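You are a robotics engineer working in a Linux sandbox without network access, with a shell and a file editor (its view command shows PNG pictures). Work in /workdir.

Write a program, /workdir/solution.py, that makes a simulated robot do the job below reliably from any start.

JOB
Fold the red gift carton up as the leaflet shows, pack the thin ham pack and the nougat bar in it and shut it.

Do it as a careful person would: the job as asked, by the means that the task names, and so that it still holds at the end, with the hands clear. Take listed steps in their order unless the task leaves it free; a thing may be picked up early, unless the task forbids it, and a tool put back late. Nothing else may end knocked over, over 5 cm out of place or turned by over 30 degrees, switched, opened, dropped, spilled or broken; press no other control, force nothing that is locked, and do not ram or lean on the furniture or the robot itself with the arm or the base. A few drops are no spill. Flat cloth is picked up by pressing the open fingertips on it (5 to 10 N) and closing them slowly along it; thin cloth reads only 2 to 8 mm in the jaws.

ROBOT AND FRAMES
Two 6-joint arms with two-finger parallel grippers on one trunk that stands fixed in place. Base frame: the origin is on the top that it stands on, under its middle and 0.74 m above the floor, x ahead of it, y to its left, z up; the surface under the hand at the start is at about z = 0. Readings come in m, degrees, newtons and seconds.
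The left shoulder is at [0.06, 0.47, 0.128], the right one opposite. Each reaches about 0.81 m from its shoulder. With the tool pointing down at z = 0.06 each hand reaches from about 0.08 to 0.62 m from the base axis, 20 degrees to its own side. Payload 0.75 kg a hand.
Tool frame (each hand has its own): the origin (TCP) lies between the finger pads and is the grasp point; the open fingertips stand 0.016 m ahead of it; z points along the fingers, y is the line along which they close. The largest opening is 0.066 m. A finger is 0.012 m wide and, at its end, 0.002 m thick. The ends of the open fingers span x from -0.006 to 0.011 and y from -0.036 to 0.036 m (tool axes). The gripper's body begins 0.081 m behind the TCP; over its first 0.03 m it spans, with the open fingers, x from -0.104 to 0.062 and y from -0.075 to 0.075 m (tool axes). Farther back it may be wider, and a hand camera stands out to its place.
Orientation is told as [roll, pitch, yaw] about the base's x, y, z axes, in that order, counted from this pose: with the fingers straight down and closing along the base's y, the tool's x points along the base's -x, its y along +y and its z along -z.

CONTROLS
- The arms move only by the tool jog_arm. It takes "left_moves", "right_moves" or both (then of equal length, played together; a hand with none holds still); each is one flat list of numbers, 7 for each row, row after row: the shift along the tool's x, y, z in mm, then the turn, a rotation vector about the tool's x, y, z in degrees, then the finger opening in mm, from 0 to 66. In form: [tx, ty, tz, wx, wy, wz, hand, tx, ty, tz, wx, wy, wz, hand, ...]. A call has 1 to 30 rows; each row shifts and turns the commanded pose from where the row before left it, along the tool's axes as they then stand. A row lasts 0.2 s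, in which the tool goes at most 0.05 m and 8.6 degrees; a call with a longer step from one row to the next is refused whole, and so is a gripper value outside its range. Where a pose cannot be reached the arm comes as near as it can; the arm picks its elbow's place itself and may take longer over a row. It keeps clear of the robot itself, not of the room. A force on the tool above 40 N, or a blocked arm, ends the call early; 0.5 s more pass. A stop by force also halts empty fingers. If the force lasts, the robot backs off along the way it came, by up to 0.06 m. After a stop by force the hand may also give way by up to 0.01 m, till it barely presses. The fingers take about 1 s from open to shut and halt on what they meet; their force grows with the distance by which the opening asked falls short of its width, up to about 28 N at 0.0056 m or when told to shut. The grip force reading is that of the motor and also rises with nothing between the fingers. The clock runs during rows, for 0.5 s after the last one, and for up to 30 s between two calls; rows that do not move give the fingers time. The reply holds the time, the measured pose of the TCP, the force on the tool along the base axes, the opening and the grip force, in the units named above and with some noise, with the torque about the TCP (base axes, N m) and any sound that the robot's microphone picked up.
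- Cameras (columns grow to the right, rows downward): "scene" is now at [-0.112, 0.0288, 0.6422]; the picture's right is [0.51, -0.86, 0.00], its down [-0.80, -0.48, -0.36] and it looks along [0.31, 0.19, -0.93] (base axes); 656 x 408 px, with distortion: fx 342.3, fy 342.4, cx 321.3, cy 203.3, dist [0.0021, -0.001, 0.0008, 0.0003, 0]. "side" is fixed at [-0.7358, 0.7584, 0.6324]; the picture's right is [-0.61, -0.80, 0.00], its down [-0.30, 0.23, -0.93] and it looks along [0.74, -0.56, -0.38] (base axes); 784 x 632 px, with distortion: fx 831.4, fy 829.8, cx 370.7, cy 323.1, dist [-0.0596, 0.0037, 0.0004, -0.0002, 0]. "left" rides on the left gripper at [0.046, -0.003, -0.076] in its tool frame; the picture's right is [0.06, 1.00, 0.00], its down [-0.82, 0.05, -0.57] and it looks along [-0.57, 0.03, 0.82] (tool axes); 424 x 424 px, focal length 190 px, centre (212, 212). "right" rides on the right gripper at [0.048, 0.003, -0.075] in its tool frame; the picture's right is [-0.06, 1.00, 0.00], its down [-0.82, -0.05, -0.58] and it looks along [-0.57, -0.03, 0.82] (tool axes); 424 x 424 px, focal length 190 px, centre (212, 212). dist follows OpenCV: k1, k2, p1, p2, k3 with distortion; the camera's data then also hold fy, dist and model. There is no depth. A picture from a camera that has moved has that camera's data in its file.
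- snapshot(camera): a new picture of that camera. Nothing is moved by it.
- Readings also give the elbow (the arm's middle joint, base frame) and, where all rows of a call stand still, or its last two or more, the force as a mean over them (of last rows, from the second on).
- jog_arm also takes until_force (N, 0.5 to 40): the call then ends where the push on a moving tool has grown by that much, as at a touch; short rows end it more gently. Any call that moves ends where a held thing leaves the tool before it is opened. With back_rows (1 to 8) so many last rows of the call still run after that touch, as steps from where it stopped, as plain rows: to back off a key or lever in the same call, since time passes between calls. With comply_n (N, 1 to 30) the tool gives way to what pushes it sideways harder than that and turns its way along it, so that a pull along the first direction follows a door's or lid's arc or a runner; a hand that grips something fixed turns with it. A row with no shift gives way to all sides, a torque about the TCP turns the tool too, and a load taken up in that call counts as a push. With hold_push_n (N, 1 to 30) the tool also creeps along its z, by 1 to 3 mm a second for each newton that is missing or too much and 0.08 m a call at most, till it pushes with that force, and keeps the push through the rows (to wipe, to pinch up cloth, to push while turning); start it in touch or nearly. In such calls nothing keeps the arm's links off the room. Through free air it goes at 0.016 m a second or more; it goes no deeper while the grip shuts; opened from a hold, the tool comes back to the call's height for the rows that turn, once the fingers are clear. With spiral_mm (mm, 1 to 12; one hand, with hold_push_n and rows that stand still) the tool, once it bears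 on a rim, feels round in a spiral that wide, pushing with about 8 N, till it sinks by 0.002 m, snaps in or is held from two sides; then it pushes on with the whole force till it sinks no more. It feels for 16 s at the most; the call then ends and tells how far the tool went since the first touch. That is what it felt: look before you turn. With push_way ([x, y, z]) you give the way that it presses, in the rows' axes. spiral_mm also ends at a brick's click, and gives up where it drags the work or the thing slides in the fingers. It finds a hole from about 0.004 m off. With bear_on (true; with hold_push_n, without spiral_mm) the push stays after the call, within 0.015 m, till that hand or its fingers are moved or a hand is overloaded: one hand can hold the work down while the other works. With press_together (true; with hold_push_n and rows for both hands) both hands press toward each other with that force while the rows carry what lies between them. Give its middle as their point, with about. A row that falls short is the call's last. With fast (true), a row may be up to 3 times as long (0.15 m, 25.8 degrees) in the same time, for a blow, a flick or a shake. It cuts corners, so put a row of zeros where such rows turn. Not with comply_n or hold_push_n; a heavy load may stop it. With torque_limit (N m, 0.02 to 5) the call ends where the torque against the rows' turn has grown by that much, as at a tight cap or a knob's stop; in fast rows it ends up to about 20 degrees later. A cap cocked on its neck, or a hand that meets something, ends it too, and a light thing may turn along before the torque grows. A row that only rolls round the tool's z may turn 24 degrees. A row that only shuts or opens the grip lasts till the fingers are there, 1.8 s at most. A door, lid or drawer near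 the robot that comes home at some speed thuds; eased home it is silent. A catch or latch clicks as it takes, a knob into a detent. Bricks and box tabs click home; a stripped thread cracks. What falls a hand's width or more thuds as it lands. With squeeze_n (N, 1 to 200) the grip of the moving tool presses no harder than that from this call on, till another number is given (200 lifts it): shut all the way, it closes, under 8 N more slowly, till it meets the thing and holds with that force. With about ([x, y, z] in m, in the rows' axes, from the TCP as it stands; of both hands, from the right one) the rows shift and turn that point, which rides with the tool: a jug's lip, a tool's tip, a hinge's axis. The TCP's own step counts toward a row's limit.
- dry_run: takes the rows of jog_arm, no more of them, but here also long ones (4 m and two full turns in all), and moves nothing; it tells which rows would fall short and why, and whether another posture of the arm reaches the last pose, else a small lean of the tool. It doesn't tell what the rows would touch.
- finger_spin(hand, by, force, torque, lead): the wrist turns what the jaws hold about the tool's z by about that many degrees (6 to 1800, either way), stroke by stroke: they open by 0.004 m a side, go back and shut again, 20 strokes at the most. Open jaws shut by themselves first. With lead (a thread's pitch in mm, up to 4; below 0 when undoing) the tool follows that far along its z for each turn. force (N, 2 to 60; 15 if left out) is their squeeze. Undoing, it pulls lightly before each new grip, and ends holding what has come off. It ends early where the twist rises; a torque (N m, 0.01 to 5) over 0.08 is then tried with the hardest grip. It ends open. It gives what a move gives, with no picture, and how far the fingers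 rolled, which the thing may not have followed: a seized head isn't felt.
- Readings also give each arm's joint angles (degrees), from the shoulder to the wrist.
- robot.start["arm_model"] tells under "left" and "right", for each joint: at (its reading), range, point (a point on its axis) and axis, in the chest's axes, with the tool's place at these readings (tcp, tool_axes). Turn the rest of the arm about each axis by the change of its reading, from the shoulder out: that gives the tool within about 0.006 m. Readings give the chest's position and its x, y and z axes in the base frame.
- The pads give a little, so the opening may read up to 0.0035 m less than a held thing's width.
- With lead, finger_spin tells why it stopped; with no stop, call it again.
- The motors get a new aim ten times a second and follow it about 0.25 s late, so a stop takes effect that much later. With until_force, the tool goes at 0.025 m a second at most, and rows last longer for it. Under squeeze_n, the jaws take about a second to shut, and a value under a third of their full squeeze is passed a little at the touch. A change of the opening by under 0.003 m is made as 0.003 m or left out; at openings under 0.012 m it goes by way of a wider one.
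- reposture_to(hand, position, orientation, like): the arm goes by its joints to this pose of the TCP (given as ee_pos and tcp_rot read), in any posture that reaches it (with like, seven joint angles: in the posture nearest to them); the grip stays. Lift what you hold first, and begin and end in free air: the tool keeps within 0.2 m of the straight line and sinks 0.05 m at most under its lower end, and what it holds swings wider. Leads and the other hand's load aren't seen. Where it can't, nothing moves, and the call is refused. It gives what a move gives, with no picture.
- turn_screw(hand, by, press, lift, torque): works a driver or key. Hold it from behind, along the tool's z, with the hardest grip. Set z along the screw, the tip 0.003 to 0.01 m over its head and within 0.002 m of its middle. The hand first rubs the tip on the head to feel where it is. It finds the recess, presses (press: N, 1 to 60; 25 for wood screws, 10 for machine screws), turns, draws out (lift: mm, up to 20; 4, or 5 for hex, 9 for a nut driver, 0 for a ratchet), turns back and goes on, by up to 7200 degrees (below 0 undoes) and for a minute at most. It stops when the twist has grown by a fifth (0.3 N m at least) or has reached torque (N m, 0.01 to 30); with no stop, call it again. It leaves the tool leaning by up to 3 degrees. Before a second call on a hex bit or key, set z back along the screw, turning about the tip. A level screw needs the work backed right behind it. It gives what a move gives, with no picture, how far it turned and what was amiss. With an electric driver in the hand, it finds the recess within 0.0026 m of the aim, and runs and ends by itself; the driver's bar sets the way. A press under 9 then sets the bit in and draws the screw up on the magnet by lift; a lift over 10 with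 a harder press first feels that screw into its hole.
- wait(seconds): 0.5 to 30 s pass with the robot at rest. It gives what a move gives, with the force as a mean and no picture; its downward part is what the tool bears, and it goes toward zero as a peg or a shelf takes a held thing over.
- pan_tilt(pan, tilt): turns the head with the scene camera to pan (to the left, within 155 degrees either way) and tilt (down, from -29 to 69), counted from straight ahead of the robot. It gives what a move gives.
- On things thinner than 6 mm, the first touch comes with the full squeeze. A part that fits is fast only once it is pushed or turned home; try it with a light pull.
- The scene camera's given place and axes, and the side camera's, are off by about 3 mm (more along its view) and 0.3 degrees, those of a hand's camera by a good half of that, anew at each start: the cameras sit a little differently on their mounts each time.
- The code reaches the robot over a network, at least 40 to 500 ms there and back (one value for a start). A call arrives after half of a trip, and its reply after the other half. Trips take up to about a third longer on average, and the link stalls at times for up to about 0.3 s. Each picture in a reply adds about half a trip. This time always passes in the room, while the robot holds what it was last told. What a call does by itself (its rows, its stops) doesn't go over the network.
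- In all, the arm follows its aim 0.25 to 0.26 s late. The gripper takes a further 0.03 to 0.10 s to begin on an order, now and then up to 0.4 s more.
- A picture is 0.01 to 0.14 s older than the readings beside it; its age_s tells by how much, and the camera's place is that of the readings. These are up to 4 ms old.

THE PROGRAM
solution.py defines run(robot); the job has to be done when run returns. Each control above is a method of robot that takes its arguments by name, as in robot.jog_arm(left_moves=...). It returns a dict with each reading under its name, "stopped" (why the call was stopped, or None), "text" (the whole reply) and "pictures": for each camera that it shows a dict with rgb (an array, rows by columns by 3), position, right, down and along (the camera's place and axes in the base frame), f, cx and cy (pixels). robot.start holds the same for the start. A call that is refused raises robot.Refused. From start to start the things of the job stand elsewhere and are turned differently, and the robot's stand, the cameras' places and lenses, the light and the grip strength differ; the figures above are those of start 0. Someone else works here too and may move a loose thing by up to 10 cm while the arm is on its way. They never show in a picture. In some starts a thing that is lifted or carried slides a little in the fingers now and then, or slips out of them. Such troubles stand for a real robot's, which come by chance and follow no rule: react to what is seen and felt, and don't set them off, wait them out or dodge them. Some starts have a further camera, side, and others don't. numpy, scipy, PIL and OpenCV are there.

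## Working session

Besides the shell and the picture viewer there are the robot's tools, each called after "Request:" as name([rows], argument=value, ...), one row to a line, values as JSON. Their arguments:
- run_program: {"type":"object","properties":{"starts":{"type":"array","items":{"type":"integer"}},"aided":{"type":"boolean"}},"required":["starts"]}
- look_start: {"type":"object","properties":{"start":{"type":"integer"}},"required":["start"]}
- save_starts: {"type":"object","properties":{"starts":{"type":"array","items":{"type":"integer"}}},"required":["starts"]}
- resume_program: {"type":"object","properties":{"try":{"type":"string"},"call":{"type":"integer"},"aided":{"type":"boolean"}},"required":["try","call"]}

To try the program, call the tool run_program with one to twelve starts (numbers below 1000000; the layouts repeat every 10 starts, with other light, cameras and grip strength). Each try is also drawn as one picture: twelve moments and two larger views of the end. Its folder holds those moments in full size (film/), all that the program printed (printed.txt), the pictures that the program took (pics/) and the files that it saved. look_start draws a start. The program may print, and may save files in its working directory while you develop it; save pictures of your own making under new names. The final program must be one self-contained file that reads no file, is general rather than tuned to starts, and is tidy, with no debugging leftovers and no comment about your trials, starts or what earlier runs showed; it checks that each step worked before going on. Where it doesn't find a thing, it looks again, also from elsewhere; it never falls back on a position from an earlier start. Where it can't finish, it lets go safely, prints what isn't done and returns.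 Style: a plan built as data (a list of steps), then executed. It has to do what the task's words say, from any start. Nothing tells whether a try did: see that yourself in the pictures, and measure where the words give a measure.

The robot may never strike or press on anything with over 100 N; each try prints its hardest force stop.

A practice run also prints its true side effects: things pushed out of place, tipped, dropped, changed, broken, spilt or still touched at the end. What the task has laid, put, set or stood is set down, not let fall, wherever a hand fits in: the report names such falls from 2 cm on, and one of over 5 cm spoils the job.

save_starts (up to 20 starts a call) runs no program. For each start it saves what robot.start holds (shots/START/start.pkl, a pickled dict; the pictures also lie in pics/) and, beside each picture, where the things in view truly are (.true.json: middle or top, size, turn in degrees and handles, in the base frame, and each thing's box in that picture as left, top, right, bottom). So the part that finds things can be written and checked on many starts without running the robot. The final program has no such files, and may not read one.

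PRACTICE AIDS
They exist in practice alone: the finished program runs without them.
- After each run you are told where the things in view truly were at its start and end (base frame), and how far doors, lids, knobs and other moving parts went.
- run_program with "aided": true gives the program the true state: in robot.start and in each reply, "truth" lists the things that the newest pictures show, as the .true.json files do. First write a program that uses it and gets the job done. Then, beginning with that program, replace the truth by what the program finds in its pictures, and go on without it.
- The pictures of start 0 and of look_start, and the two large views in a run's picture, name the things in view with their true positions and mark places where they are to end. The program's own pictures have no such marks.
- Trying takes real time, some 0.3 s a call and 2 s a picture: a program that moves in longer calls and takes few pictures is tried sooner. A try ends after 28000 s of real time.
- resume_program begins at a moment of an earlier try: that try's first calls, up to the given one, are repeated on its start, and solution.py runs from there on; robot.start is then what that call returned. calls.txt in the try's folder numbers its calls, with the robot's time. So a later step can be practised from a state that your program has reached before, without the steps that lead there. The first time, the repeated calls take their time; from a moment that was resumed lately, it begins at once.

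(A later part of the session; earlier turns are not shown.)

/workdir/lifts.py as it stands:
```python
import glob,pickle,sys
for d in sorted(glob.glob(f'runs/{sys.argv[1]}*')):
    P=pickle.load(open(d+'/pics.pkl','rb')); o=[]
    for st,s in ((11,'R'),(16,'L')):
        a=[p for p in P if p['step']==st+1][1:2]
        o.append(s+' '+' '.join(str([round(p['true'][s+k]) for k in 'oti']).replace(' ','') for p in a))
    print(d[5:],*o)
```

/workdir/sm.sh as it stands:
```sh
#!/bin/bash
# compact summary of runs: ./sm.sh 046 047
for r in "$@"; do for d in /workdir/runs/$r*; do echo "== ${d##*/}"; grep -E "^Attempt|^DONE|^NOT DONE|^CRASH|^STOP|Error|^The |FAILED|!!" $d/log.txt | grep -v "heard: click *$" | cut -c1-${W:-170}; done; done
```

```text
truly, parts that move: red gift carton right inner wall turns from 90 (shut) to 0 (open) degrees: -0 at the start, -0 to 110.2 on the way, 85.7 at the end; red gift carton right wall top turns from 90 (shut) to 0 (open) degrees: -0 at the start, -0.1 to 94.8 on the way, 93.5 at the end; red gift carton right front ear turns from 90 (shut) to 0 (open) degrees: -0 at the start, -22.5 to 158.6 on the way, 89.3 at the end; red gift carton right outer wall turns from 90 (shut) to 0 (open) degrees: -0 at the start, -0 to 90.5 on the way, 89.5 at the end; red gift carton right back ear turns from 90 (shut) to 0 (open) degrees: 0 at the start, -1.1 to 156.8 on the way, 89.3 at the end; red gift carton tuck flap turns from 90 (shut) to 0 (open) degrees: -0 at the start, -3.4 to 112.2 on the way, 88 at the end; red gift carton front wall turns from 90 (shut) to 0 (open) degrees: 0 at the start, 0 to 144.2 on the way, 89 at the end; red gift carton lid turns from 90 (shut) to 0 (open) degrees: -0 at the start, -72.9 to 91.5 on the way, 91.5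 at the end

start 103: the program ran to its end; ended at 1125 s after 445 calls; force stops 0; side effects: gift front is still touched; gift back is still touched; picture: runs/075_start103/film.png
truly, at the start (base frame, m): red gift carton middle [0.29, 0.275, 0.002], turned -149.0 degrees; thin ham pack middle [0.204, 0.503, 0.009], turned -162.0 degrees; red gift carton inside top [0.292, 0.271, 0.003], turned -149.0 degrees; nougat bar middle [0.098, -0.103, 0.008], turned 176.0 degrees; barrel lid middle [0.31, -0.405, 0.014], turned -90.0 degrees; sealing ring middle [0.31, -0.49, 0.005], turned -90.0 degrees; nozzle holder middle [0.312, -0.572, 0.016], turned -80.0 degrees; red gift carton left front ear middle [0.34, 0.386, 0.002], turned to -0.0 degrees (shut 90.0, open 0.0); round nozzle middle [0.215, -0.437, 0.029], turned -90.0 degrees; star nozzle middle [0.215, -0.502, 0.029], turned -90.0 degrees; red gift carton left wall top middle [0.411, 0.349, 0.002], turned to -0.0 degrees (shut 90.0, open 0.0); red gift carton left inner wall middle [0.436, 0.364, 0.002], turned to -0.0 degrees (shut 90.0, open 0.0); red gift carton left outer wall middle [0.386, 0.333, 0.002], turned to -0.0 degrees (shut 90.0, open 0.0); nozzle block middle [0.215, -0.532, 0.027], turned -90.0 degrees; flat nozzle middle [0.215, -0.567, 0.029], turned -90.0 degrees; red gift carton left back ear middle [0.411, 0.269, 0.002], turned to 0.0 degrees (shut 90.0, open 0.0)
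truly, at the end (base frame, m): red gift carton middle [0.296, 0.331, 0.182], turned -88.0 degrees; thin ham pack middle [0.307, 0.354, 0.178], turned 82.0 degrees; red gift carton inside top [0.3, 0.331, 0.183], turned -88.0 degrees; nougat bar middle [0.095, -0.255, 0.008], turned 91.0 degrees; red gift carton back wall middle [0.347, 0.344, 0.2], turned to 77.8 degrees (shut 90.0, open 0.0); red gift carton front wall middle [0.249, 0.346, 0.208], turned to 77.7 degrees (shut 90.0, open 0.0); red gift carton right inner wall middle [0.301, 0.28, 0.248], turned to 93.2 degrees (shut 90.0, open 0.0); red gift carton right outer wall middle [0.301, 0.273, 0.251], turned to 89.3 degrees (shut 90.0, open 0.0); red gift carton left inner wall middle [0.296, 0.413, 0.163], turned to 97.8 degrees (shut 90.0, open 0.0); red gift carton right back ear middle [0.332, 0.276, 0.248], turned to 89.1 degrees (shut 90.0, open 0.0); red gift carton right wall top middle [0.303, 0.29, 0.272], turned to 86.0 degrees (shut 90.0, open 0.0); red gift carton right front ear middle [0.271, 0.277, 0.253], turned to 89.1 degrees (shut 90.0, open 0.0); red gift carton left outer wall middle [0.296, 0.417, 0.158], turned to 89.4 degrees (shut 90.0, open 0.0); red gift carton left back ear middle [0.326, 0.415, 0.158], turned to 89.2 degrees (shut 90.0, open 0.0); red gift carton left wall top middle [0.298, 0.429, 0.182], turned to 82.1 degrees (shut 90.0, open 0.0); red gift carton left front ear middle [0.265, 0.416, 0.163], turned to 89.2 degrees (shut 90.0, open 0.0)
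truly, parts that move: red gift carton left front ear turns from 90 (shut) to 0 (open) degrees: -0 at the start, -20.1 to 157 on the way, 89.2 at the end; red gift carton left wall top turns from 90 (shut) to 0 (open) degrees: -0 at the start, -0.1 to 99.2 on the way, 82.1 at the end; red gift carton left inner wall turns from 90 (shut) to 0 (open) degrees: -0 at the start, -0 to 109.8 on the way, 97.8 at the end; red gift carton left outer wall turns from 90 (shut) to 0 (open) degrees: -0 at the start, -0.2 to 90.5 on the way, 89.4 at the end; red gift carton left back ear turns from 90 (shut) to 0 (open) degrees: 0 at the start, -4.3 to 155.8 on the way, 89.2 at the end; red gift carton front wall turns from 90 (shut) to 0 (open) degrees: 0 at the start, 0 to 143.4 on the way, 77.7 at the end; red gift carton back wall turns from 90 (shut) to 0 (open) degrees: -0 at the start, -0 to 91.4 on the way, 77.8 at the end; red gift carton right front ear turns from 90 (shut) to 0 (open) degrees: -0 at the start, -20.1 to 155 on the way, 89.1 at the end
NOT DONE pack the ham

start 104: the program ran to its end; ended at 1265 s after 508 calls; force stops 0; side effects: none; picture: runs/075_start104/film.png
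truly, at the start (base frame, m): red gift carton middle [0.231, 0.181, 0.002], turned 82.0 degrees; thin ham pack middle [0.265, 0.525, 0.009], turned -87.0 degrees; red gift carton inside top [0.227, 0.181, 0.003], turned 82.0 degrees; nougat bar middle [0.285, -0.136, 0.008], turned -24.0 degrees; red gift carton left front ear middle [0.285, 0.072, 0.002], turned to -0.0 degrees (shut 90.0, open 0.0); red gift carton left wall top middle [0.211, 0.04, 0.002], turned to -0.0 degrees (shut 90.0, open 0.0); red gift carton left inner wall middle [0.207, 0.011, 0.002], turned to -0.0 degrees (shut 90.0, open 0.0); red gift carton left outer wall middle [0.215, 0.069, 0.002], turned to -0.0 degrees (shut 90.0, open 0.0); red gift carton left back ear middle [0.149, 0.09, 0.002], turned to 0.0 degrees (shut 90.0, open 0.0); red gift carton front wall middle [0.3, 0.171, 0.002], turned to 0.0 degrees (shut 90.0, open 0.0); red gift carton back wall middle [0.161, 0.19, 0.002], turned to -0.0 degrees (shut 90.0, open 0.0); red gift carton left lid wing middle [0.081, 0.107, 0.002], turned to 0.0 degrees (shut 90.0, open 0.0); red gift carton right wall top middle [0.25, 0.322, 0.002], turned to -0.0 degrees (shut 90.0, open 0.0); red gift carton right outer wall middle [0.246, 0.292, 0.002], turned to -0.0 degrees (shut 90.0, open 0.0); red gift carton right front ear middle [0.312, 0.271, 0.002], turned to -0.0 degrees (shut 90.0, open 0.0); red gift carton right inner wall middle [0.254, 0.351, 0.002], turned to -0.0 degrees (shut 90.0, open 0.0)
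truly, at the end (base frame, m): red gift carton middle [0.312, -0.015, 0.002], turned -85.0 degrees; thin ham pack middle [0.316, -0.02, 0.012], turned 94.0 degrees; red gift carton inside top [0.316, -0.015, 0.003], turned -85.0 degrees; nougat bar middle [0.316, -0.012, 0.028], turned 94.0 degrees; barrel lid middle [0.31, -0.405, 0.014], turned -90.0 degrees; round nozzle middle [0.215, -0.438, 0.029], turned -90.0 degrees; sealing ring middle [0.31, -0.49, 0.005], turned -90.0 degrees; star nozzle middle [0.215, -0.503, 0.029], turned -90.0 degrees; nozzle block middle [0.215, -0.533, 0.027], turned -90.0 degrees; red gift carton right wall top middle [0.319, -0.097, 0.054], turned to 93.6 degrees (shut 90.0, open 0.0); nozzle holder middle [0.312, -0.572, 0.016], turned -80.0 degrees; flat nozzle middle [0.215, -0.568, 0.029], turned -90.0 degrees; red gift carton right outer wall middle [0.32, -0.101, 0.028], turned to 89.5 degrees (shut 90.0, open 0.0); red gift carton right front ear middle [0.294, -0.1, 0.027], turned to 89.3 degrees (shut 90.0, open 0.0); red gift carton right inner wall middle [0.319, -0.094, 0.028], turned to 85.7 degrees (shut 90.0, open 0.0); red gift carton right lid wing middle [0.32, -0.088, 0.034], turned to 91.9 degrees (shut 90.0, open 0.0)
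truly, parts that move: red gift carton left front ear turns from 90 (shut) to 0 (open) degrees: -0 at the start, -20.2 to 156.3 on the way, 89.3 at the end; red gift carton left wall top turns from 90 (shut) to 0 (open) degrees: -0 at the start, -0.1 to 99.3 on the way, 94 at the end; red gift carton left inner wall turns from 90 (shut) to 0 (open) degrees: -0 at the start, -0 to 107.6 on the way, 85.2 at the end; red gift carton left outer wall turns from 90 (shut) to 0 (open) degrees: -0 at the start, -0.2 to 90.5 on the way, 89.5 at the end; red gift carton left back ear turns from 90 (shut) to 0 (open) degrees: 0 at the start, -4.4 to 159 on the way, 89.3 at the end; red gift carton front wall turns from 90 (shut) to 0 (open) degrees: 0 at the start, 0 to 143.4 on the way, 89 at the end; red gift carton back wall turns from 90 (shut) to 0 (open) degrees: -0 at the start, -0.1 to 91.5 on the way, 91.4 at the end; red gift carton left lid wing turns from 90 (shut) to 0 (open) degrees: 0 at the start, 0 to 161.5 on the way, 94.1 at the end

start 105: the program ran to its end; ended at 1194 s after 495 calls; force stops 0; side effects: none; picture: runs/075_start105/film.png
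truly, at the start (base frame, m): red gift carton middle [0.352, 0.146, 0.002], turned -37.0 degrees; thin ham pack middle [0.128, 0.218, 0.009], turned 68.0 degrees; red gift carton inside top [0.355, 0.149, 0.003], turned -37.0 degrees; nougat bar middle [0.291, -0.198, 0.008], turned 113.0 degrees; red gift carton front wall middle [0.31, 0.09, 0.002], turned to 0.0 degrees (shut 90.0, open 0.0); red gift carton right front ear middle [0.391, 0.03, 0.002], turned to -0.0 degrees (shut 90.0, open 0.0); red gift carton left lid wing middle [0.362, 0.312, 0.002], turned to 0.0 degrees (shut 90.0, open 0.0); red gift carton left front ear middle [0.231, 0.153, 0.002], turned to -0.0 degrees (shut 90.0, open 0.0); red gift carton left back ear middle [0.314, 0.261, 0.002], turned to 0.0 degrees (shut 90.0, open 0.0); red gift carton tuck flap middle [0.476, 0.307, 0.002], turned to -0.0 degrees (shut 90.0, open 0.0); red gift carton right outer wall middle [0.442, 0.077, 0.002], turned to -0.0 degrees (shut 90.0, open 0.0); red gift carton lid middle [0.437, 0.256, 0.002], turned to -0.0 degrees (shut 90.0, open 0.0); red gift carton right wall top middle [0.465, 0.059, 0.002], turned to -0.0 degrees (shut 90.0, open 0.0); red gift carton back wall middle [0.395, 0.201, 0.002], turned to -0.0 degrees (shut 90.0, open 0.0); red gift carton right inner wall middle [0.488, 0.041, 0.002], turned to -0.0 degrees (shut 90.0, open 0.0); red gift carton left outer wall middle [0.263, 0.214, 0.002], turned to -0.0 degrees (shut 90.0, open 0.0)
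truly, at the end (base frame, m): red gift carton middle [0.307, -0.007, 0.002], turned -85.0 degrees; thin ham pack middle [0.31, -0.011, 0.012], turned 94.0 degrees; red gift carton inside top [0.311, -0.006, 0.003], turned -85.0 degrees; nougat bar middle [0.31, -0.006, 0.028], turned 94.0 degrees; barrel lid middle [0.31, -0.505, 0.014], turned -90.0 degrees; round nozzle middle [0.215, -0.537, 0.029], turned -90.0 degrees; red gift carton right wall top middle [0.314, -0.089, 0.054], turned to 93.0 degrees (shut 90.0, open 0.0); red gift carton right outer wall middle [0.314, -0.093, 0.028], turned to 89.5 degrees (shut 90.0, open 0.0); red gift carton right front ear middle [0.289, -0.091, 0.027], turned to 89.3 degrees (shut 90.0, open 0.0); red gift carton left wall top middle [0.299, 0.076, 0.054], turned to 93.8 degrees (shut 90.0, open 0.0); red gift carton right inner wall middle [0.314, -0.085, 0.028], turned to 86.2 degrees (shut 90.0, open 0.0); red gift carton right back ear middle [0.338, -0.087, 0.026], turned to 89.3 degrees (shut 90.0, open 0.0); red gift carton right lid wing middle [0.315, -0.08, 0.034], turned to 92.8 degrees (shut 90.0, open 0.0); red gift carton left outer wall middle [0.299, 0.079, 0.028], turned to 89.5 degrees (shut 90.0, open 0.0); red gift carton left back ear middle [0.324, 0.078, 0.026], turned to 89.3 degrees (shut 90.0, open 0.0); sealing ring middle [0.31, -0.59, 0.005], turned -90.0 degrees
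truly, parts that move: red gift carton front wall turns from 90 (shut) to 0 (open) degrees: 0 at the start, 0 to 144.5 on the way, 89 at the end; red gift carton right front ear turns from 90 (shut) to 0 (open) degrees: -0 at the start, -23.3 to 156.9 on the way, 89.3 at the end; red gift carton left lid wing turns from 90 (shut) to 0 (open) degrees: 0 at the start, -0.1 to 162.4 on the way, 94.7 at the end; red gift carton left front ear turns from 90 (shut) to 0 (open) degrees: -0 at the start, -23.3 to 156 on the way, 89.3 at the end; red gift carton left back ear turns from 90 (shut) to 0 (open) degrees: 0 at the start, -3.5 to 159.4 on the way, 89.3 at the end; red gift carton tuck flap turns from 90 (shut) to 0 (open) degrees: -0 at the start, -4 to 106 on the way, 88 at the end; red gift carton right outer wall turns from 90 (shut) to 0 (open) degrees: -0 at the start, -0 to 90.5 on the way, 89.5 at the end; red gift carton lid turns from 90 (shut) to 0 (open) degrees: -0 at the start, -68.1 to 91.5 on the way, 91.5 at the end

start 106: the program ran to its end; ended at 1093 s after 445 calls; force stops 0; side effects: none; picture: runs/075_start106/film.png
truly, at the start (base frame, m): red gift carton middle [0.283, 0.251, 0.002], turned -109.0 degrees; thin ham pack middle [0.203, 0.546, 0.009], turned -33.0 degrees; red gift carton inside top [0.287, 0.249, 0.003], turned -109.0 degrees; nougat bar middle [0.314, -0.084, 0.008], turned -78.0 degrees; nozzle holder middle [0.312, -0.522, 0.016], turned -80.0 degrees; sealing ring middle [0.31, -0.44, 0.005], turned -90.0 degrees; barrel lid middle [0.31, -0.355, 0.014], turned -90.0 degrees; star nozzle middle [0.215, -0.452, 0.029], turned -90.0 degrees; flat nozzle middle [0.215, -0.517, 0.029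], turned -90.0 degrees; nozzle block middle [0.215, -0.482, 0.027], turned -90.0 degrees; round nozzle middle [0.215, -0.387, 0.029], turned -90.0 degrees; red gift carton left inner wall middle [0.339, 0.413, 0.002], turned to -0.0 degrees (shut 90.0, open 0.0); red gift carton left wall top middle [0.329, 0.385, 0.002], turned to -0.0 degrees (shut 90.0, open 0.0); red gift carton left outer wall middle [0.319, 0.357, 0.002], turned to -0.0 degrees (shut 90.0, open 0.0); red gift carton left front ear middle [0.251, 0.368, 0.002], turned to -0.0 degrees (shut 90.0, open 0.0); red gift carton left back ear middle [0.38, 0.324, 0.002], turned to 0.0 degrees (shut 90.0, open 0.0)
truly, at the end (base frame, m): red gift carton middle [0.298, -0.022, 0.002], turned -88.0 degrees; thin ham pack middle [0.307, -0.016, 0.012], turned -87.0 degrees; red gift carton inside top [0.302, -0.022, 0.003], turned -88.0 degrees; nougat bar middle [0.302, -0.026, 0.028], turned -88.0 degrees; barrel lid middle [0.31, -0.355, 0.014], turned -90.0 degrees; round nozzle middle [0.215, -0.387, 0.029], turned -90.0 degrees; sealing ring middle [0.31, -0.44, 0.005], turned -90.0 degrees; star nozzle middle [0.215, -0.452, 0.029], turned -90.0 degrees; nozzle block middle [0.215, -0.482, 0.027], turned -90.0 degrees; nozzle holder middle [0.312, -0.522, 0.016], turned -80.0 degrees; flat nozzle middle [0.215, -0.517, 0.029], turned -90.0 degrees; red gift carton right wall top middle [0.301, -0.105, 0.054], turned to 93.0 degrees (shut 90.0, open 0.0); red gift carton right outer wall middle [0.302, -0.108, 0.028], turned to 89.5 degrees (shut 90.0, open 0.0); red gift carton right back ear middle [0.326, -0.104, 0.026], turned to 89.3 degrees (shut 90.0, open 0.0); red gift carton right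 inner wall middle [0.301, -0.101, 0.028], turned to 86.2 degrees (shut 90.0, open 0.0); red gift carton right front ear middle [0.276, -0.106, 0.027], turned to 89.3 degrees (shut 90.0, open 0.0)
truly, parts that move: red gift carton left inner wall turns from 90 (shut) to 0 (open) degrees: -0 at the start, -0 to 108.1 on the way, 85.1 at the end; red gift carton left wall top turns from 90 (shut) to 0 (open) degrees: -0 at the start, -0 to 99.1 on the way, 94.1 at the end; red gift carton left outer wall turns from 90 (shut) to 0 (open) degrees: -0 at the start, -0.2 to 90.4 on the way, 89.5 at the end; red gift carton left front ear turns from 90 (shut) to 0 (open) degrees: -0 at the start, -20.8 to 155.3 on the way, 89.3 at the end; red gift carton left back ear turns from 90 (shut) to 0 (open) degrees: 0 at the start, -4.2 to 158.1 on the way, 89.3 at the end; red gift carton front wall turns from 90 (shut) to 0 (open) degrees: 0 at the start, 0 to 143.6 on the way, 89 at the end; red gift carton back wall turns from 90 (shut) to 0 (open) degrees: -0 at the start, -0 to 91.5 on the way, 91.5 at the end; red gift carton left lid wing turns from 90 (shut) to 0 (open) degrees: 0 at the start, -0.1 to 159.6 on the way, 93 at the end

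start 107: the program ran to its end; ended at 1133 s after 465 calls; force stops 0; side effects: none; picture: runs/075_start107/film.png
truly, at the start (base frame, m): red gift carton middle [0.333, 0.192, 0.002], turned -67.0 degrees; thin ham pack middle [0.123, 0.2, 0.009], turned -159.0 degrees; red gift carton inside top [0.336, 0.194, 0.003], turned -67.0 degrees; nougat bar middle [0.215, -0.08, 0.008], turned 19.0 degrees; barrel lid middle [0.31, -0.405, 0.014], turned -90.0 degrees; sealing ring middle [0.31, -0.49, 0.005], turned -90.0 degrees; nozzle holder middle [0.312, -0.572, 0.016], turned -80.0 degrees; round nozzle middle [0.215, -0.437, 0.029], turned -90.0 degrees; star nozzle middle [0.215, -0.502, 0.029], turned -90.0 degrees; nozzle block middle [0.215, -0.532, 0.027], turned -90.0 degrees; flat nozzle middle [0.215, -0.567, 0.029], turned -90.0 degrees; red gift carton left inner wall middle [0.265, 0.35, 0.002], turned to -0.0 degrees (shut 90.0, open 0.0); red gift carton left wall top middle [0.276, 0.323, 0.002], turned to -0.0 degrees (shut 90.0, open 0.0); red gift carton left back ear middle [0.355, 0.312, 0.002], turned to 0.0 degrees (shut 90.0, open 0.0); red gift carton left outer wall middle [0.288, 0.295, 0.002], turned to -0.0 degrees (shut 90.0, open 0.0); red gift carton left lid wing middle [0.423, 0.332, 0.002], turned to 0.0 degrees (shut 90.0, open 0.0)
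truly, at the end (base frame, m): red gift carton middle [0.304, -0.013, 0.002], turned -88.0 degrees; thin ham pack middle [0.307, -0.008, 0.012], turned -89.0 degrees; red gift carton inside top [0.308, -0.013, 0.003], turned -88.0 degrees; nougat bar middle [0.307, -0.013, 0.028], turned 92.0 degrees; barrel lid middle [0.31, -0.405, 0.014], turned -90.0 degrees; round nozzle middle [0.215, -0.437, 0.029], turned -90.0 degrees; sealing ring middle [0.31, -0.49, 0.005], turned -90.0 degrees; star nozzle middle [0.215, -0.502, 0.029], turned -90.0 degrees; red gift carton right wall top middle [0.307, -0.096, 0.054], turned to 93.5 degrees (shut 90.0, open 0.0); nozzle block middle [0.215, -0.532, 0.027], turned -90.0 degrees; red gift carton right outer wall middle [0.307, -0.099, 0.028], turned to 89.5 degrees (shut 90.0, open 0.0); nozzle holder middle [0.312, -0.572, 0.016], turned -80.0 degrees; red gift carton right back ear middle [0.331, -0.095, 0.026], turned to 89.3 degrees (shut 90.0, open 0.0); red gift carton right front ear middle [0.281, -0.097, 0.027], turned to 89.3 degrees (shut 90.0, open 0.0); red gift carton right inner wall middle [0.307, -0.092, 0.028], turned to 85.7 degrees (shut 90.0, open 0.0); red gift carton right lid wing middle [0.308, -0.086, 0.034], turned to 94.4 degrees (shut 90.0, open 0.0)
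truly, parts that move: red gift carton left inner wall turns from 90 (shut) to 0 (open) degrees: -0 at the start, -0 to 108.4 on the way, 85.1 at the end; red gift carton left wall top turns from 90 (shut) to 0 (open) degrees: -0 at the start, -0 to 99 on the way, 94.1 at the end; red gift carton left back ear turns from 90 (shut) to 0 (open) degrees: 0 at the start, -3.7 to 158.3 on the way, 89.3 at the end; red gift carton left outer wall turns from 90 (shut) to 0 (open) degrees: -0 at the start, -0.2 to 90.5 on the way, 89.5 at the end; red gift carton left lid wing turns from 90 (shut) to 0 (open) degrees: 0 at the start, -0.1 to 162.5 on the way, 94.9 at the end; red gift carton left front ear turns from 90 (shut) to 0 (open) degrees: -0 at the start, -22.3 to 155.5 on the way, 89.3 at the end; red gift carton back wall turns from 90 (shut) to 0 (open) degrees: -0 at the start, -0 to 91.5 on the way, 91.4 at the end; red gift carton front wall turns from 90 (shut) to 0 (open) degrees: 0 at the start, 0 to 144.2 on the way, 89 at the end

start 108: the program ran to its end; ended at 1176 s after 465 calls; force stops 0; side effects: none; picture: runs/075_start108/film.png
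truly, at the start (base frame, m): red gift carton middle [0.207, 0.173, 0.002], turned -80.0 degrees; thin ham pack middle [0.275, 0.418, 0.009], turned -148.0 degrees; red gift carton inside top [0.211, 0.174, 0.003], turned -80.0 degrees; nougat bar middle [0.198, -0.099, 0.008], turned 151.0 degrees; barrel lid middle [0.31, -0.505, 0.014], turned -90.0 degrees; sealing ring middle [0.31, -0.59, 0.005], turned -90.0 degrees; round nozzle middle [0.215, -0.537, 0.029], turned -90.0 degrees; star nozzle middle [0.215, -0.602, 0.029], turned -90.0 degrees; nozzle holder middle [0.312, -0.672, 0.016], turned -80.0 degrees; nozzle block middle [0.215, -0.632, 0.027], turned -90.0 degrees; flat nozzle middle [0.215, -0.667, 0.029], turned -90.0 degrees; red gift carton left lid wing middle [0.327, 0.29, 0.002], turned to 0.0 degrees (shut 90.0, open 0.0); red gift carton left back ear middle [0.257, 0.285, 0.002], turned to 0.0 degrees (shut 90.0, open 0.0); red gift carton left inner wall middle [0.177, 0.342, 0.002], turned to -0.0 degrees (shut 90.0, open 0.0); red gift carton left wall top middle [0.182, 0.313, 0.002], turned to -0.0 degrees (shut 90.0, open 0.0); red gift carton left outer wall middle [0.187, 0.284, 0.002], turned to -0.0 degrees (shut 90.0, open 0.0)
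truly, at the end (base frame, m): red gift carton middle [0.303, -0.017, 0.002], turned -89.0 degrees; thin ham pack middle [0.306, -0.021, 0.012], turned 92.0 degrees; red gift carton inside top [0.307, -0.016, 0.003], turned -89.0 degrees; nougat bar middle [0.305, -0.016, 0.028], turned 91.0 degrees; barrel lid middle [0.31, -0.505, 0.014], turned -90.0 degrees; round nozzle middle [0.215, -0.537, 0.029], turned -90.0 degrees; red gift carton right wall top middle [0.305, -0.099, 0.054], turned to 92.8 degrees (shut 90.0, open 0.0); red gift carton right outer wall middle [0.305, -0.103, 0.028], turned to 89.5 degrees (shut 90.0, open 0.0); red gift carton right front ear middle [0.279, -0.1, 0.027], turned to 89.3 degrees (shut 90.0, open 0.0); red gift carton right inner wall middle [0.304, -0.095, 0.028], turned to 86.4 degrees (shut 90.0, open 0.0); red gift carton right lid wing middle [0.306, -0.09, 0.034], turned to 92.6 degrees (shut 90.0, open 0.0); red gift carton left wall top middle [0.3, 0.066, 0.054], turned to 93.6 degrees (shut 90.0, open 0.0); sealing ring middle [0.31, -0.59, 0.005], turned -90.0 degrees; red gift carton left outer wall middle [0.3, 0.069, 0.028], turned to 89.5 degrees (shut 90.0, open 0.0); star nozzle middle [0.215, -0.602, 0.029], turned -90.0 degrees; red gift carton left back ear middle [0.325, 0.067, 0.026], turned to 89.3 degrees (shut 90.0, open 0.0)
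truly, parts that move: red gift carton left lid wing turns from 90 (shut) to 0 (open) degrees: 0 at the start, 0 to 161.7 on the way, 94.4 at the end; red gift carton left back ear turns from 90 (shut) to 0 (open) degrees: 0 at the start, -4.3 to 157.2 on the way, 89.3 at the end; red gift carton left inner wall turns from 90 (shut) to 0 (open) degrees: -0 at the start, -0 to 108 on the way, 85.6 at the end; red gift carton left wall top turns from 90 (shut) to 0 (open) degrees: -0 at the start, -0.1 to 98.6 on the way, 93.6 at the end; red gift carton left outer wall turns from 90 (shut) to 0 (open) degrees: -0 at the start, -0.1 to 90.5 on the way, 89.5 at the end; red gift carton lid turns from 90 (shut) to 0 (open) degrees: -0 at the start, -67.9 to 91.5 on the way, 91.5 at the end; red gift carton back wall turns from 90 (shut) to 0 (open) degrees: -0 at the start, -0 to 91.5 on the way, 91.4 at the end; red gift carton tuck flap turns from 90 (shut) to 0 (open) degrees: -0 at the start, -3.5 to 106.1 on the way, 88 at the end

start 109: the program ran to its end; ended at 1316 s after 517 calls; force stops 0; side effects: none; picture: runs/075_start109/film.png
truly, at the start (base frame, m): red gift carton middle [0.306, 0.181, 0.002], turned 121.0 degrees; thin ham pack middle [0.32, 0.498, 0.009], turned 95.0 degrees; red gift carton inside top [0.302, 0.179, 0.003], turned 121.0 degrees; nougat bar middle [0.31, -0.115, 0.008], turned -114.0 degrees; sealing ring middle [0.31, -0.49, 0.005], turned -90.0 degrees; barrel lid middle [0.31, -0.405, 0.014], turned -90.0 degrees; nozzle holder middle [0.312, -0.572, 0.016], turned -80.0 degrees; star nozzle middle [0.215, -0.502, 0.029], turned -90.0 degrees; round nozzle middle [0.215, -0.437, 0.029],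 turned -90.0 degrees; nozzle block middle [0.215, -0.532, 0.027], turned -90.0 degrees; red gift carton right wall top middle [0.233, 0.303, 0.002], turned to -0.0 degrees (shut 90.0, open 0.0); red gift carton right outer wall middle [0.248, 0.277, 0.002], turned to -0.0 degrees (shut 90.0, open 0.0); red gift carton right front ear middle [0.313, 0.302, 0.002], turned to -0.0 degrees (shut 90.0, open 0.0); red gift carton right inner wall middle [0.218, 0.328, 0.002], turned to -0.0 degrees (shut 90.0, open 0.0); red gift carton right back ear middle [0.195, 0.232, 0.002], turned to 0.0 degrees (shut 90.0, open 0.0); red gift carton front wall middle [0.366, 0.216, 0.002], turned to 0.0 degrees (shut 90.0, open 0.0)
truly, at the end (base frame, m): red gift carton middle [0.308, -0.013, 0.002], turned -87.0 degrees; thin ham pack middle [0.311, -0.005, 0.012], turned -88.0 degrees; red gift carton inside top [0.312, -0.013, 0.003], turned -87.0 degrees; nougat bar middle [0.311, -0.012, 0.028], turned -87.0 degrees; barrel lid middle [0.31, -0.405, 0.014], turned -90.0 degrees; round nozzle middle [0.215, -0.437, 0.029], turned -90.0 degrees; sealing ring middle [0.31, -0.49, 0.005], turned -90.0 degrees; star nozzle middle [0.215, -0.502, 0.029], turned -90.0 degrees; red gift carton right wall top middle [0.311, -0.095, 0.054], turned to 93.9 degrees (shut 90.0, open 0.0); nozzle block middle [0.215, -0.532, 0.027], turned -90.0 degrees; red gift carton right outer wall middle [0.311, -0.099, 0.028], turned to 89.5 degrees (shut 90.0, open 0.0); red gift carton right front ear middle [0.286, -0.096, 0.027], turned to 89.3 degrees (shut 90.0, open 0.0); red gift carton right back ear middle [0.336, -0.094, 0.026], turned to 89.3 degrees (shut 90.0, open 0.0); nozzle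 holder middle [0.312, -0.572, 0.016], turned -80.0 degrees; red gift carton right inner wall middle [0.311, -0.092, 0.028], turned to 85.3 degrees (shut 90.0, open 0.0); red gift carton right lid wing middle [0.312, -0.086, 0.034], turned to 91.9 degrees (shut 90.0, open 0.0)
truly, parts that move: red gift carton right wall top turns from 90 (shut) to 0 (open) degrees: -0 at the start, -0.5 to 95.4 on the way, 93.9 at the end; red gift carton right outer wall turns from 90 (shut) to 0 (open) degrees: -0 at the start, -0 to 90.5 on the way, 89.5 at the end; red gift carton right front ear turns from 90 (shut) to 0 (open) degrees: -0 at the start, -20.6 to 156.3 on the way, 89.3 at the end; red gift carton right inner wall turns from 90 (shut) to 0 (open) degrees: -0 at the start, -0.4 to 109.9 on the way, 85.3 at the end; red gift carton right back ear turns from 90 (shut) to 0 (open) degrees: 0 at the start, -1.1 to 157.8 on the way, 89.3 at the end; red gift carton front wall turns from 90 (shut) to 0 (open) degrees: 0 at the start, 0 to 143.5 on the way, 89 at the end; red gift carton back wall turns from 90 (shut) to 0 (open) degrees: -0 at the start, -0.1 to 91.5 on the way, 91.4 at the end; red gift carton right lid wing turns from 90 (shut) to 0 (open) degrees: 0 at the start, 0 to 157.6 on the way, 91.9 at the end

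start 113: the program ran to its end; ended at 1635 s after 627 calls; force stops 0; side effects: none; picture: runs/075_start113/film.png
truly, at the start (base frame, m): red gift carton middle [0.29, 0.275, 0.002], turned -149.0 degrees; thin ham pack middle [0.205, 0.503, 0.009], turned -162.0 degrees; red gift carton inside top [0.292, 0.271, 0.003], turned -149.0 degrees; nougat bar middle [0.098, -0.103, 0.008], turned 176.0 degrees; red gift carton right lid wing middle [0.282, 0.108, 0.002], turned to 0.0 degrees (shut 90.0, open 0.0); red gift carton tuck flap middle [0.395, 0.101, 0.002], turned to -0.0 degrees (shut 90.0, open 0.0); red gift carton right back ear middle [0.239, 0.164, 0.002], turned to 0.0 degrees (shut 90.0, open 0.0); red gift carton lid middle [0.362, 0.156, 0.002], turned to -0.0 degrees (shut 90.0, open 0.0); red gift carton back wall middle [0.326, 0.215, 0.002], turned to -0.0 degrees (shut 90.0, open 0.0); red gift carton right wall top middle [0.168, 0.201, 0.002], turned to -0.0 degrees (shut 90.0, open 0.0); red gift carton right outer wall middle [0.194, 0.216, 0.002], turned to -0.0 degrees (shut 90.0, open 0.0); red gift carton right inner wall middle [0.143, 0.186, 0.002], turned to -0.0 degrees (shut 90.0, open 0.0); red gift carton left lid wing middle [0.441, 0.205, 0.002], turned to 0.0 degrees (shut 90.0, open 0.0); red gift carton left front ear middle [0.341, 0.385, 0.002], turned to -0.0 degrees (shut 90.0, open 0.0); red gift carton left back ear middle [0.411, 0.269, 0.002], turned to 0.0 degrees (shut 90.0, open 0.0); red gift carton left wall top middle [0.411, 0.349, 0.002], turned to -0.0 degrees (shut 90.0, open 0.0)
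truly, at the end (base frame, m): red gift carton middle [0.339, -0.043, 0.002], turned -56.0 degrees; thin ham pack middle [0.342, -0.035, 0.012], turned 120.0 degrees; red gift carton inside top [0.343, -0.041, 0.003], turned -56.0 degrees; nougat bar middle [0.34, -0.039, 0.028], turned 121.0 degrees; barrel lid middle [0.31, -0.405, 0.014], turned -90.0 degrees; round nozzle middle [0.215, -0.438, 0.029], turned -90.0 degrees; sealing ring middle [0.31, -0.49, 0.005], turned -90.0 degrees; star nozzle middle [0.215, -0.503, 0.029], turned -90.0 degrees; red gift carton right lid wing middle [0.379, -0.106, 0.064], turned to 89.3 degrees (shut 90.0, open 0.0); red gift carton right wall top middle [0.385, -0.112, 0.055], turned to 90.0 degrees (shut 90.0, open 0.0); nozzle block middle [0.215, -0.533, 0.027], turned -90.0 degrees; red gift carton tuck flap middle [0.3, -0.069, 0.102], turned to 41.3 degrees (shut 90.0, open 0.0); red gift carton right outer wall middle [0.387, -0.114, 0.028], turned to 89.5 degrees (shut 90.0, open 0.0); nozzle holder middle [0.312, -0.572, 0.016], turned -80.0 degrees; red gift carton right inner wall middle [0.383, -0.108, 0.029], turned to 89.3 degrees (shut 90.0, open 0.0); flat nozzle middle [0.215, -0.568, 0.029], turned -90.0 degrees
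truly, parts that move: red gift carton right lid wing turns from 90 (shut) to 0 (open) degrees: 0 at the start, 0 to 161.6 on the way, 89.3 at the end; red gift carton tuck flap turns from 90 (shut) to 0 (open) degrees: -0 at the start, -4.2 to 95.4 on the way, 41.3 at the end; red gift carton right back ear turns from 90 (shut) to 0 (open) degrees: 0 at the start, -1.1 to 157.8 on the way, 89.3 at the end; red gift carton lid turns from 90 (shut) to 0 (open) degrees: -0 at the start, -62.7 to 86.6 on the way, 52.4 at the end; red gift carton back wall turns from 90 (shut) to 0 (open) degrees: -0 at the start, -0 to 91.5 on the way, 91.1 at the end; red gift carton right wall top turns from 90 (shut) to 0 (open) degrees: -0 at the start, -0 to 94.7 on the way, 90 at the end; red gift carton right outer wall turns from 90 (shut) to 0 (open) degrees: -0 at the start, -0 to 90.6 on the way, 89.5 at the end; red gift carton right inner wall turns from 90 (shut) to 0 (open) degrees: -0 at the start, -0 to 109 on the way, 89.3 at the end
NOT DONE shut the lid

start 119: the program ran to its end; ended at 1303 s after 503 calls; force stops 0; side effects: none; picture: runs/075_start119/film.png
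truly, at the start (base frame, m): red gift carton middle [0.306, 0.181, 0.002], turned 121.0 degrees; thin ham pack middle [0.32, 0.498, 0.009], turned 95.0 degrees; red gift carton inside top [0.302, 0.179, 0.003], turned 121.0 degrees; nougat bar middle [0.31, -0.115, 0.008], turned -114.0 degrees; sealing ring middle [0.31, -0.49, 0.005], turned -90.0 degrees; barrel lid middle [0.31, -0.405, 0.014], turned -90.0 degrees; nozzle holder middle [0.312, -0.572, 0.016], turned -80.0 degrees; star nozzle middle [0.215, -0.502, 0.029], turned -90.0 degrees; round nozzle middle [0.215, -0.437, 0.029], turned -90.0 degrees; nozzle block middle [0.215, -0.532, 0.027], turned -90.0 degrees; flat nozzle middle [0.215, -0.567, 0.029], turned -90.0 degrees; red gift carton right front ear middle [0.313, 0.302, 0.002], turned to -0.0 degrees (shut 90.0, open 0.0); red gift carton right inner wall middle [0.218, 0.328, 0.002], turned to -0.0 degrees (shut 90.0, open 0.0); red gift carton right wall top middle [0.233, 0.303, 0.002], turned to -0.0 degrees (shut 90.0, open 0.0); red gift carton right outer wall middle [0.248, 0.277, 0.002], turned to -0.0 degrees (shut 90.0, open 0.0); red gift carton front wall middle [0.366, 0.216, 0.002], turned to 0.0 degrees (shut 90.0, open 0.0)
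truly, at the end (base frame, m): red gift carton middle [0.301, -0.018, 0.002], turned -88.0 degrees; thin ham pack middle [0.305, -0.012, 0.012], turned -88.0 degrees; red gift carton inside top [0.305, -0.018, 0.003], turned -88.0 degrees; nougat bar middle [0.305, -0.019, 0.028], turned -89.0 degrees; barrel lid middle [0.31, -0.405, 0.014], turned -90.0 degrees; round nozzle middle [0.215, -0.437, 0.029], turned -90.0 degrees; sealing ring middle [0.31, -0.49, 0.005], turned -90.0 degrees; star nozzle middle [0.215, -0.502, 0.029], turned -90.0 degrees; red gift carton right wall top middle [0.304, -0.101, 0.054], turned to 93.8 degrees (shut 90.0, open 0.0); nozzle block middle [0.215, -0.532, 0.027], turned -90.0 degrees; red gift carton right outer wall middle [0.304, -0.104, 0.028], turned to 89.5 degrees (shut 90.0, open 0.0); red gift carton right back ear middle [0.328, -0.1, 0.026], turned to 89.3 degrees (shut 90.0, open 0.0); red gift carton right inner wall middle [0.304, -0.097, 0.028], turned to 85.4 degrees (shut 90.0, open 0.0); red gift carton right front ear middle [0.278, -0.101, 0.027], turned to 89.3 degrees (shut 90.0, open 0.0); red gift carton right lid wing middle [0.305, -0.091, 0.034], turned to 93.8 degrees (shut 90.0, open 0.0); nozzle holder middle [0.312, -0.572, 0.016], turned -80.0 degrees
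truly, parts that move: red gift carton right front ear turns from 90 (shut) to 0 (open) degrees: -0 at the start, -22.4 to 157.6 on the way, 89.3 at the end; red gift carton right inner wall turns from 90 (shut) to 0 (open) degrees: -0 at the start, -0 to 109.4 on the way, 85.4 at the end; red gift carton right wall top turns from 90 (shut) to 0 (open) degrees: -0 at the start, -0.1 to 95.4 on the way, 93.8 at the end; red gift carton right outer wall turns from 90 (shut) to 0 (open) degrees: -0 at the start, -0 to 90.5 on the way, 89.5 at the end; red gift carton front wall turns from 90 (shut) to 0 (open) degrees: 0 at the start, 0 to 144.2 on the way, 89 at the end; red gift carton right back ear turns from 90 (shut) to 0 (open) degrees: 0 at the start, -1.1 to 158.9 on the way, 89.3 at the end; red gift carton back wall turns from 90 (shut) to 0 (open) degrees: -0 at the start, -0 to 91.5 on the way, 91.4 at the end; red gift carton right lid wing turns from 90 (shut) to 0 (open) degrees: 0 at the start, -0.1 to 160.4 on the way, 93.8 at the end
```

```bash
cd /workdir; cp -r src keep/src_075; W=130 ./sm.sh 075 | cut -c1-130; python lifts.py 075
```

```text
== 075_start100
      !! 149.0 jog_arm pick:967<put_aside:1006 stopped in row 2 (right hand): the held thing left the tool; the commanded pose is 
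Attempt 1 to put the nougat bar aside failed: a move ended early (stopped in row 2 (right hand): the held thing left the tool).
DONE 1277.8 {'F': 88, 'B': 91, 'Lo': 90, 'Ro': 90, 'Lfe': 89, 'Rfe': 89, 'lid': 92, 'Lbe': 89, 'Rbe': 89, 'Rt': 94, 'Ri': 85, 'tuc
== 075_start101
DONE 1139.4 {'F': 88, 'B': 91, 'Lo': 90, 'Ro': 90, 'Lfe': 89, 'Rfe': 90, 'lid': 92, 'tuck': 88, 'Lbe': 90, 'Rbe': 90, 'Rt': 94, 'R
== 075_start102
DONE 1162.2 {'F': 88, 'B': 91, 'Lo': 89, 'Ro': 90, 'Lfe': 89, 'Rfe': 90, 'lid': 92, 'tuck': 88, 'Lbe': 90, 'Rbe': 90, 'Rt': 94, 'R
== 075_start103
Attempt 1 to pack the ham failed: the ham pack isn't seen in the middle of the carton.
   look[1058.8 c406] pack:1459 FAILED fit=(np.int64(5), np.float64(0.03875968992248062))  tilt=32
Attempt 2 to pack the ham failed: the carton isn't seen in the shape that it should have.
   look[1078.9 c417] pack:1459 FAILED fit=(np.int64(4), np.float64(0.027777777777777776))  tilt=32
Attempt 3 to pack the ham failed: the carton isn't seen in the shape that it should have.
   look[1099.0 c428] pack:1459 FAILED fit=(np.int64(4), np.float64(0.03076923076923077))  tilt=33
Attempt 4 to pack the ham failed: the carton isn't seen in the shape that it should have.
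   look[1113.4 c439] pack:1459 FAILED fit=(np.int64(3), np.float64(0.024793388429752067))  tilt=33
Attempt 5 to pack the ham failed: the carton isn't seen in the shape that it should have.
NOT DONE from pack the ham
== 075_start104
DONE 1265.0 {'F': 88, 'B': 92, 'Lo': 90, 'Ro': 90, 'Lfe': 89, 'Rfe': 90, 'lid': 92, 'tuck': 88, 'Lbe': 89, 'Rbe': 90, 'Rt': 94, 'R
== 075_start105
Attempt 1 to pack the ham failed: the ham pack isn't where it was.
DONE 1193.3 {'F': 88, 'B': 92, 'Lo': 89, 'Ro': 90, 'Lfe': 89, 'Rfe': 90, 'lid': 92, 'tuck': 88, 'Lbe': 89, 'Rbe': 90, 'Rt': 93, 'R
== 075_start106
DONE 1093.0 {'F': 89, 'B': 91, 'Lo': 90, 'Ro': 90, 'Lfe': 89, 'Rfe': 91, 'lid': 92, 'tuck': 88, 'Lbe': 90, 'Rbe': 89, 'Rt': 94, 'R
== 075_start107
      !! 1080.4 jog_arm shut_lid:1508 stopped in row 12 (right hand): the held thing left the tool; the commanded pose is now the 
DONE 1132.8 {'F': 88, 'B': 91, 'Lo': 90, 'Ro': 90, 'Lfe': 89, 'Rfe': 89, 'lid': 92, 'tuck': 88, 'Lbe': 89, 'Rbe': 89, 'Rt': 94, 'R
== 075_start108
DONE 1175.1 {'F': 88, 'B': 92, 'Lo': 90, 'Ro': 90, 'Lfe': 90, 'Rfe': 90, 'lid': 92, 'tuck': 88, 'Lbe': 90, 'Rbe': 90, 'Rt': 93, 'R
== 075_start109
      !! 238.8 jog_arm turn_blank:1079<slide_blank:1095 right hand out of reach, approached as far as the arm can: row 15 (row 15:
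Attempt 1 to slide the blank between the arms failed: it found no way there; nothing moved.
Attempt 1 to lift the right end flap failed: the right wall top stands at 1 degrees.
DONE 1315.7 {'F': 88, 'B': 91, 'Lo': 90, 'Ro': 90, 'Lfe': 89, 'Rfe': 90, 'lid': 92, 'tuck': 88, 'Lbe': 90, 'Rbe': 91, 'Rt': 95, 'R
== 075_start113
Attempt 1 to pack the ham failed: the ham pack isn't seen in the middle of the carton.
Attempt 1 to shut the lid failed: the lid stands at 49 degrees.
Attempt 2 to shut the lid failed: the lid stands at 49 degrees.
Attempt 3 to shut the lid failed: the lid stands at 48 degrees.
Attempt 4 to shut the lid failed: the lid stands at 51 degrees.
Attempt 5 to shut the lid failed: the lid stands at 49 degrees.
NOT DONE from shut the lid
== 075_start119
      !! 242.4 jog_arm turn_blank:1079<slide_blank:1095 right hand out of reach, approached as far as the arm can: row 13 (row 13:
Attempt 1 to slide the blank between the arms failed: a move ended early (out of reach).
      !! 964.8 jog_arm close_end:1344 stopped in row 8 (left hand): the held thing left the tool; the commanded pose is now the me
DONE 1303.0 {'F': 90, 'B': 91, 'Lo': 90, 'Ro': 90, 'Lfe': 89, 'Rfe': 90, 'lid': 92, 'tuck': 88, 'Lbe': 90, 'Rbe': 89, 'Rt': 94, 'R
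075_start100 R [0,18,-1] L [0,17,1]
075_start101 R [0,19,2] L [0,18,1]
075_start102 R [1,21,4] L [0,20,1]
075_start103 R [0,16,1] L [0,15,1]
075_start104 R [0,14,0] L [0,17,1]
075_start105 R [0,19,2] L [0,18,1]
075_start106 R [1,19,0] L [0,19,4]
075_start107 R [0,13,0] L [0,20,4]
075_start108 R [1,19,3] L [0,17,1]
075_start109 R [0,14,1] L [0,15,3]
075_start113 R [1,21,3] L [0,19,1]
075_start119 R [0,19,0] L [0,20,1]
```

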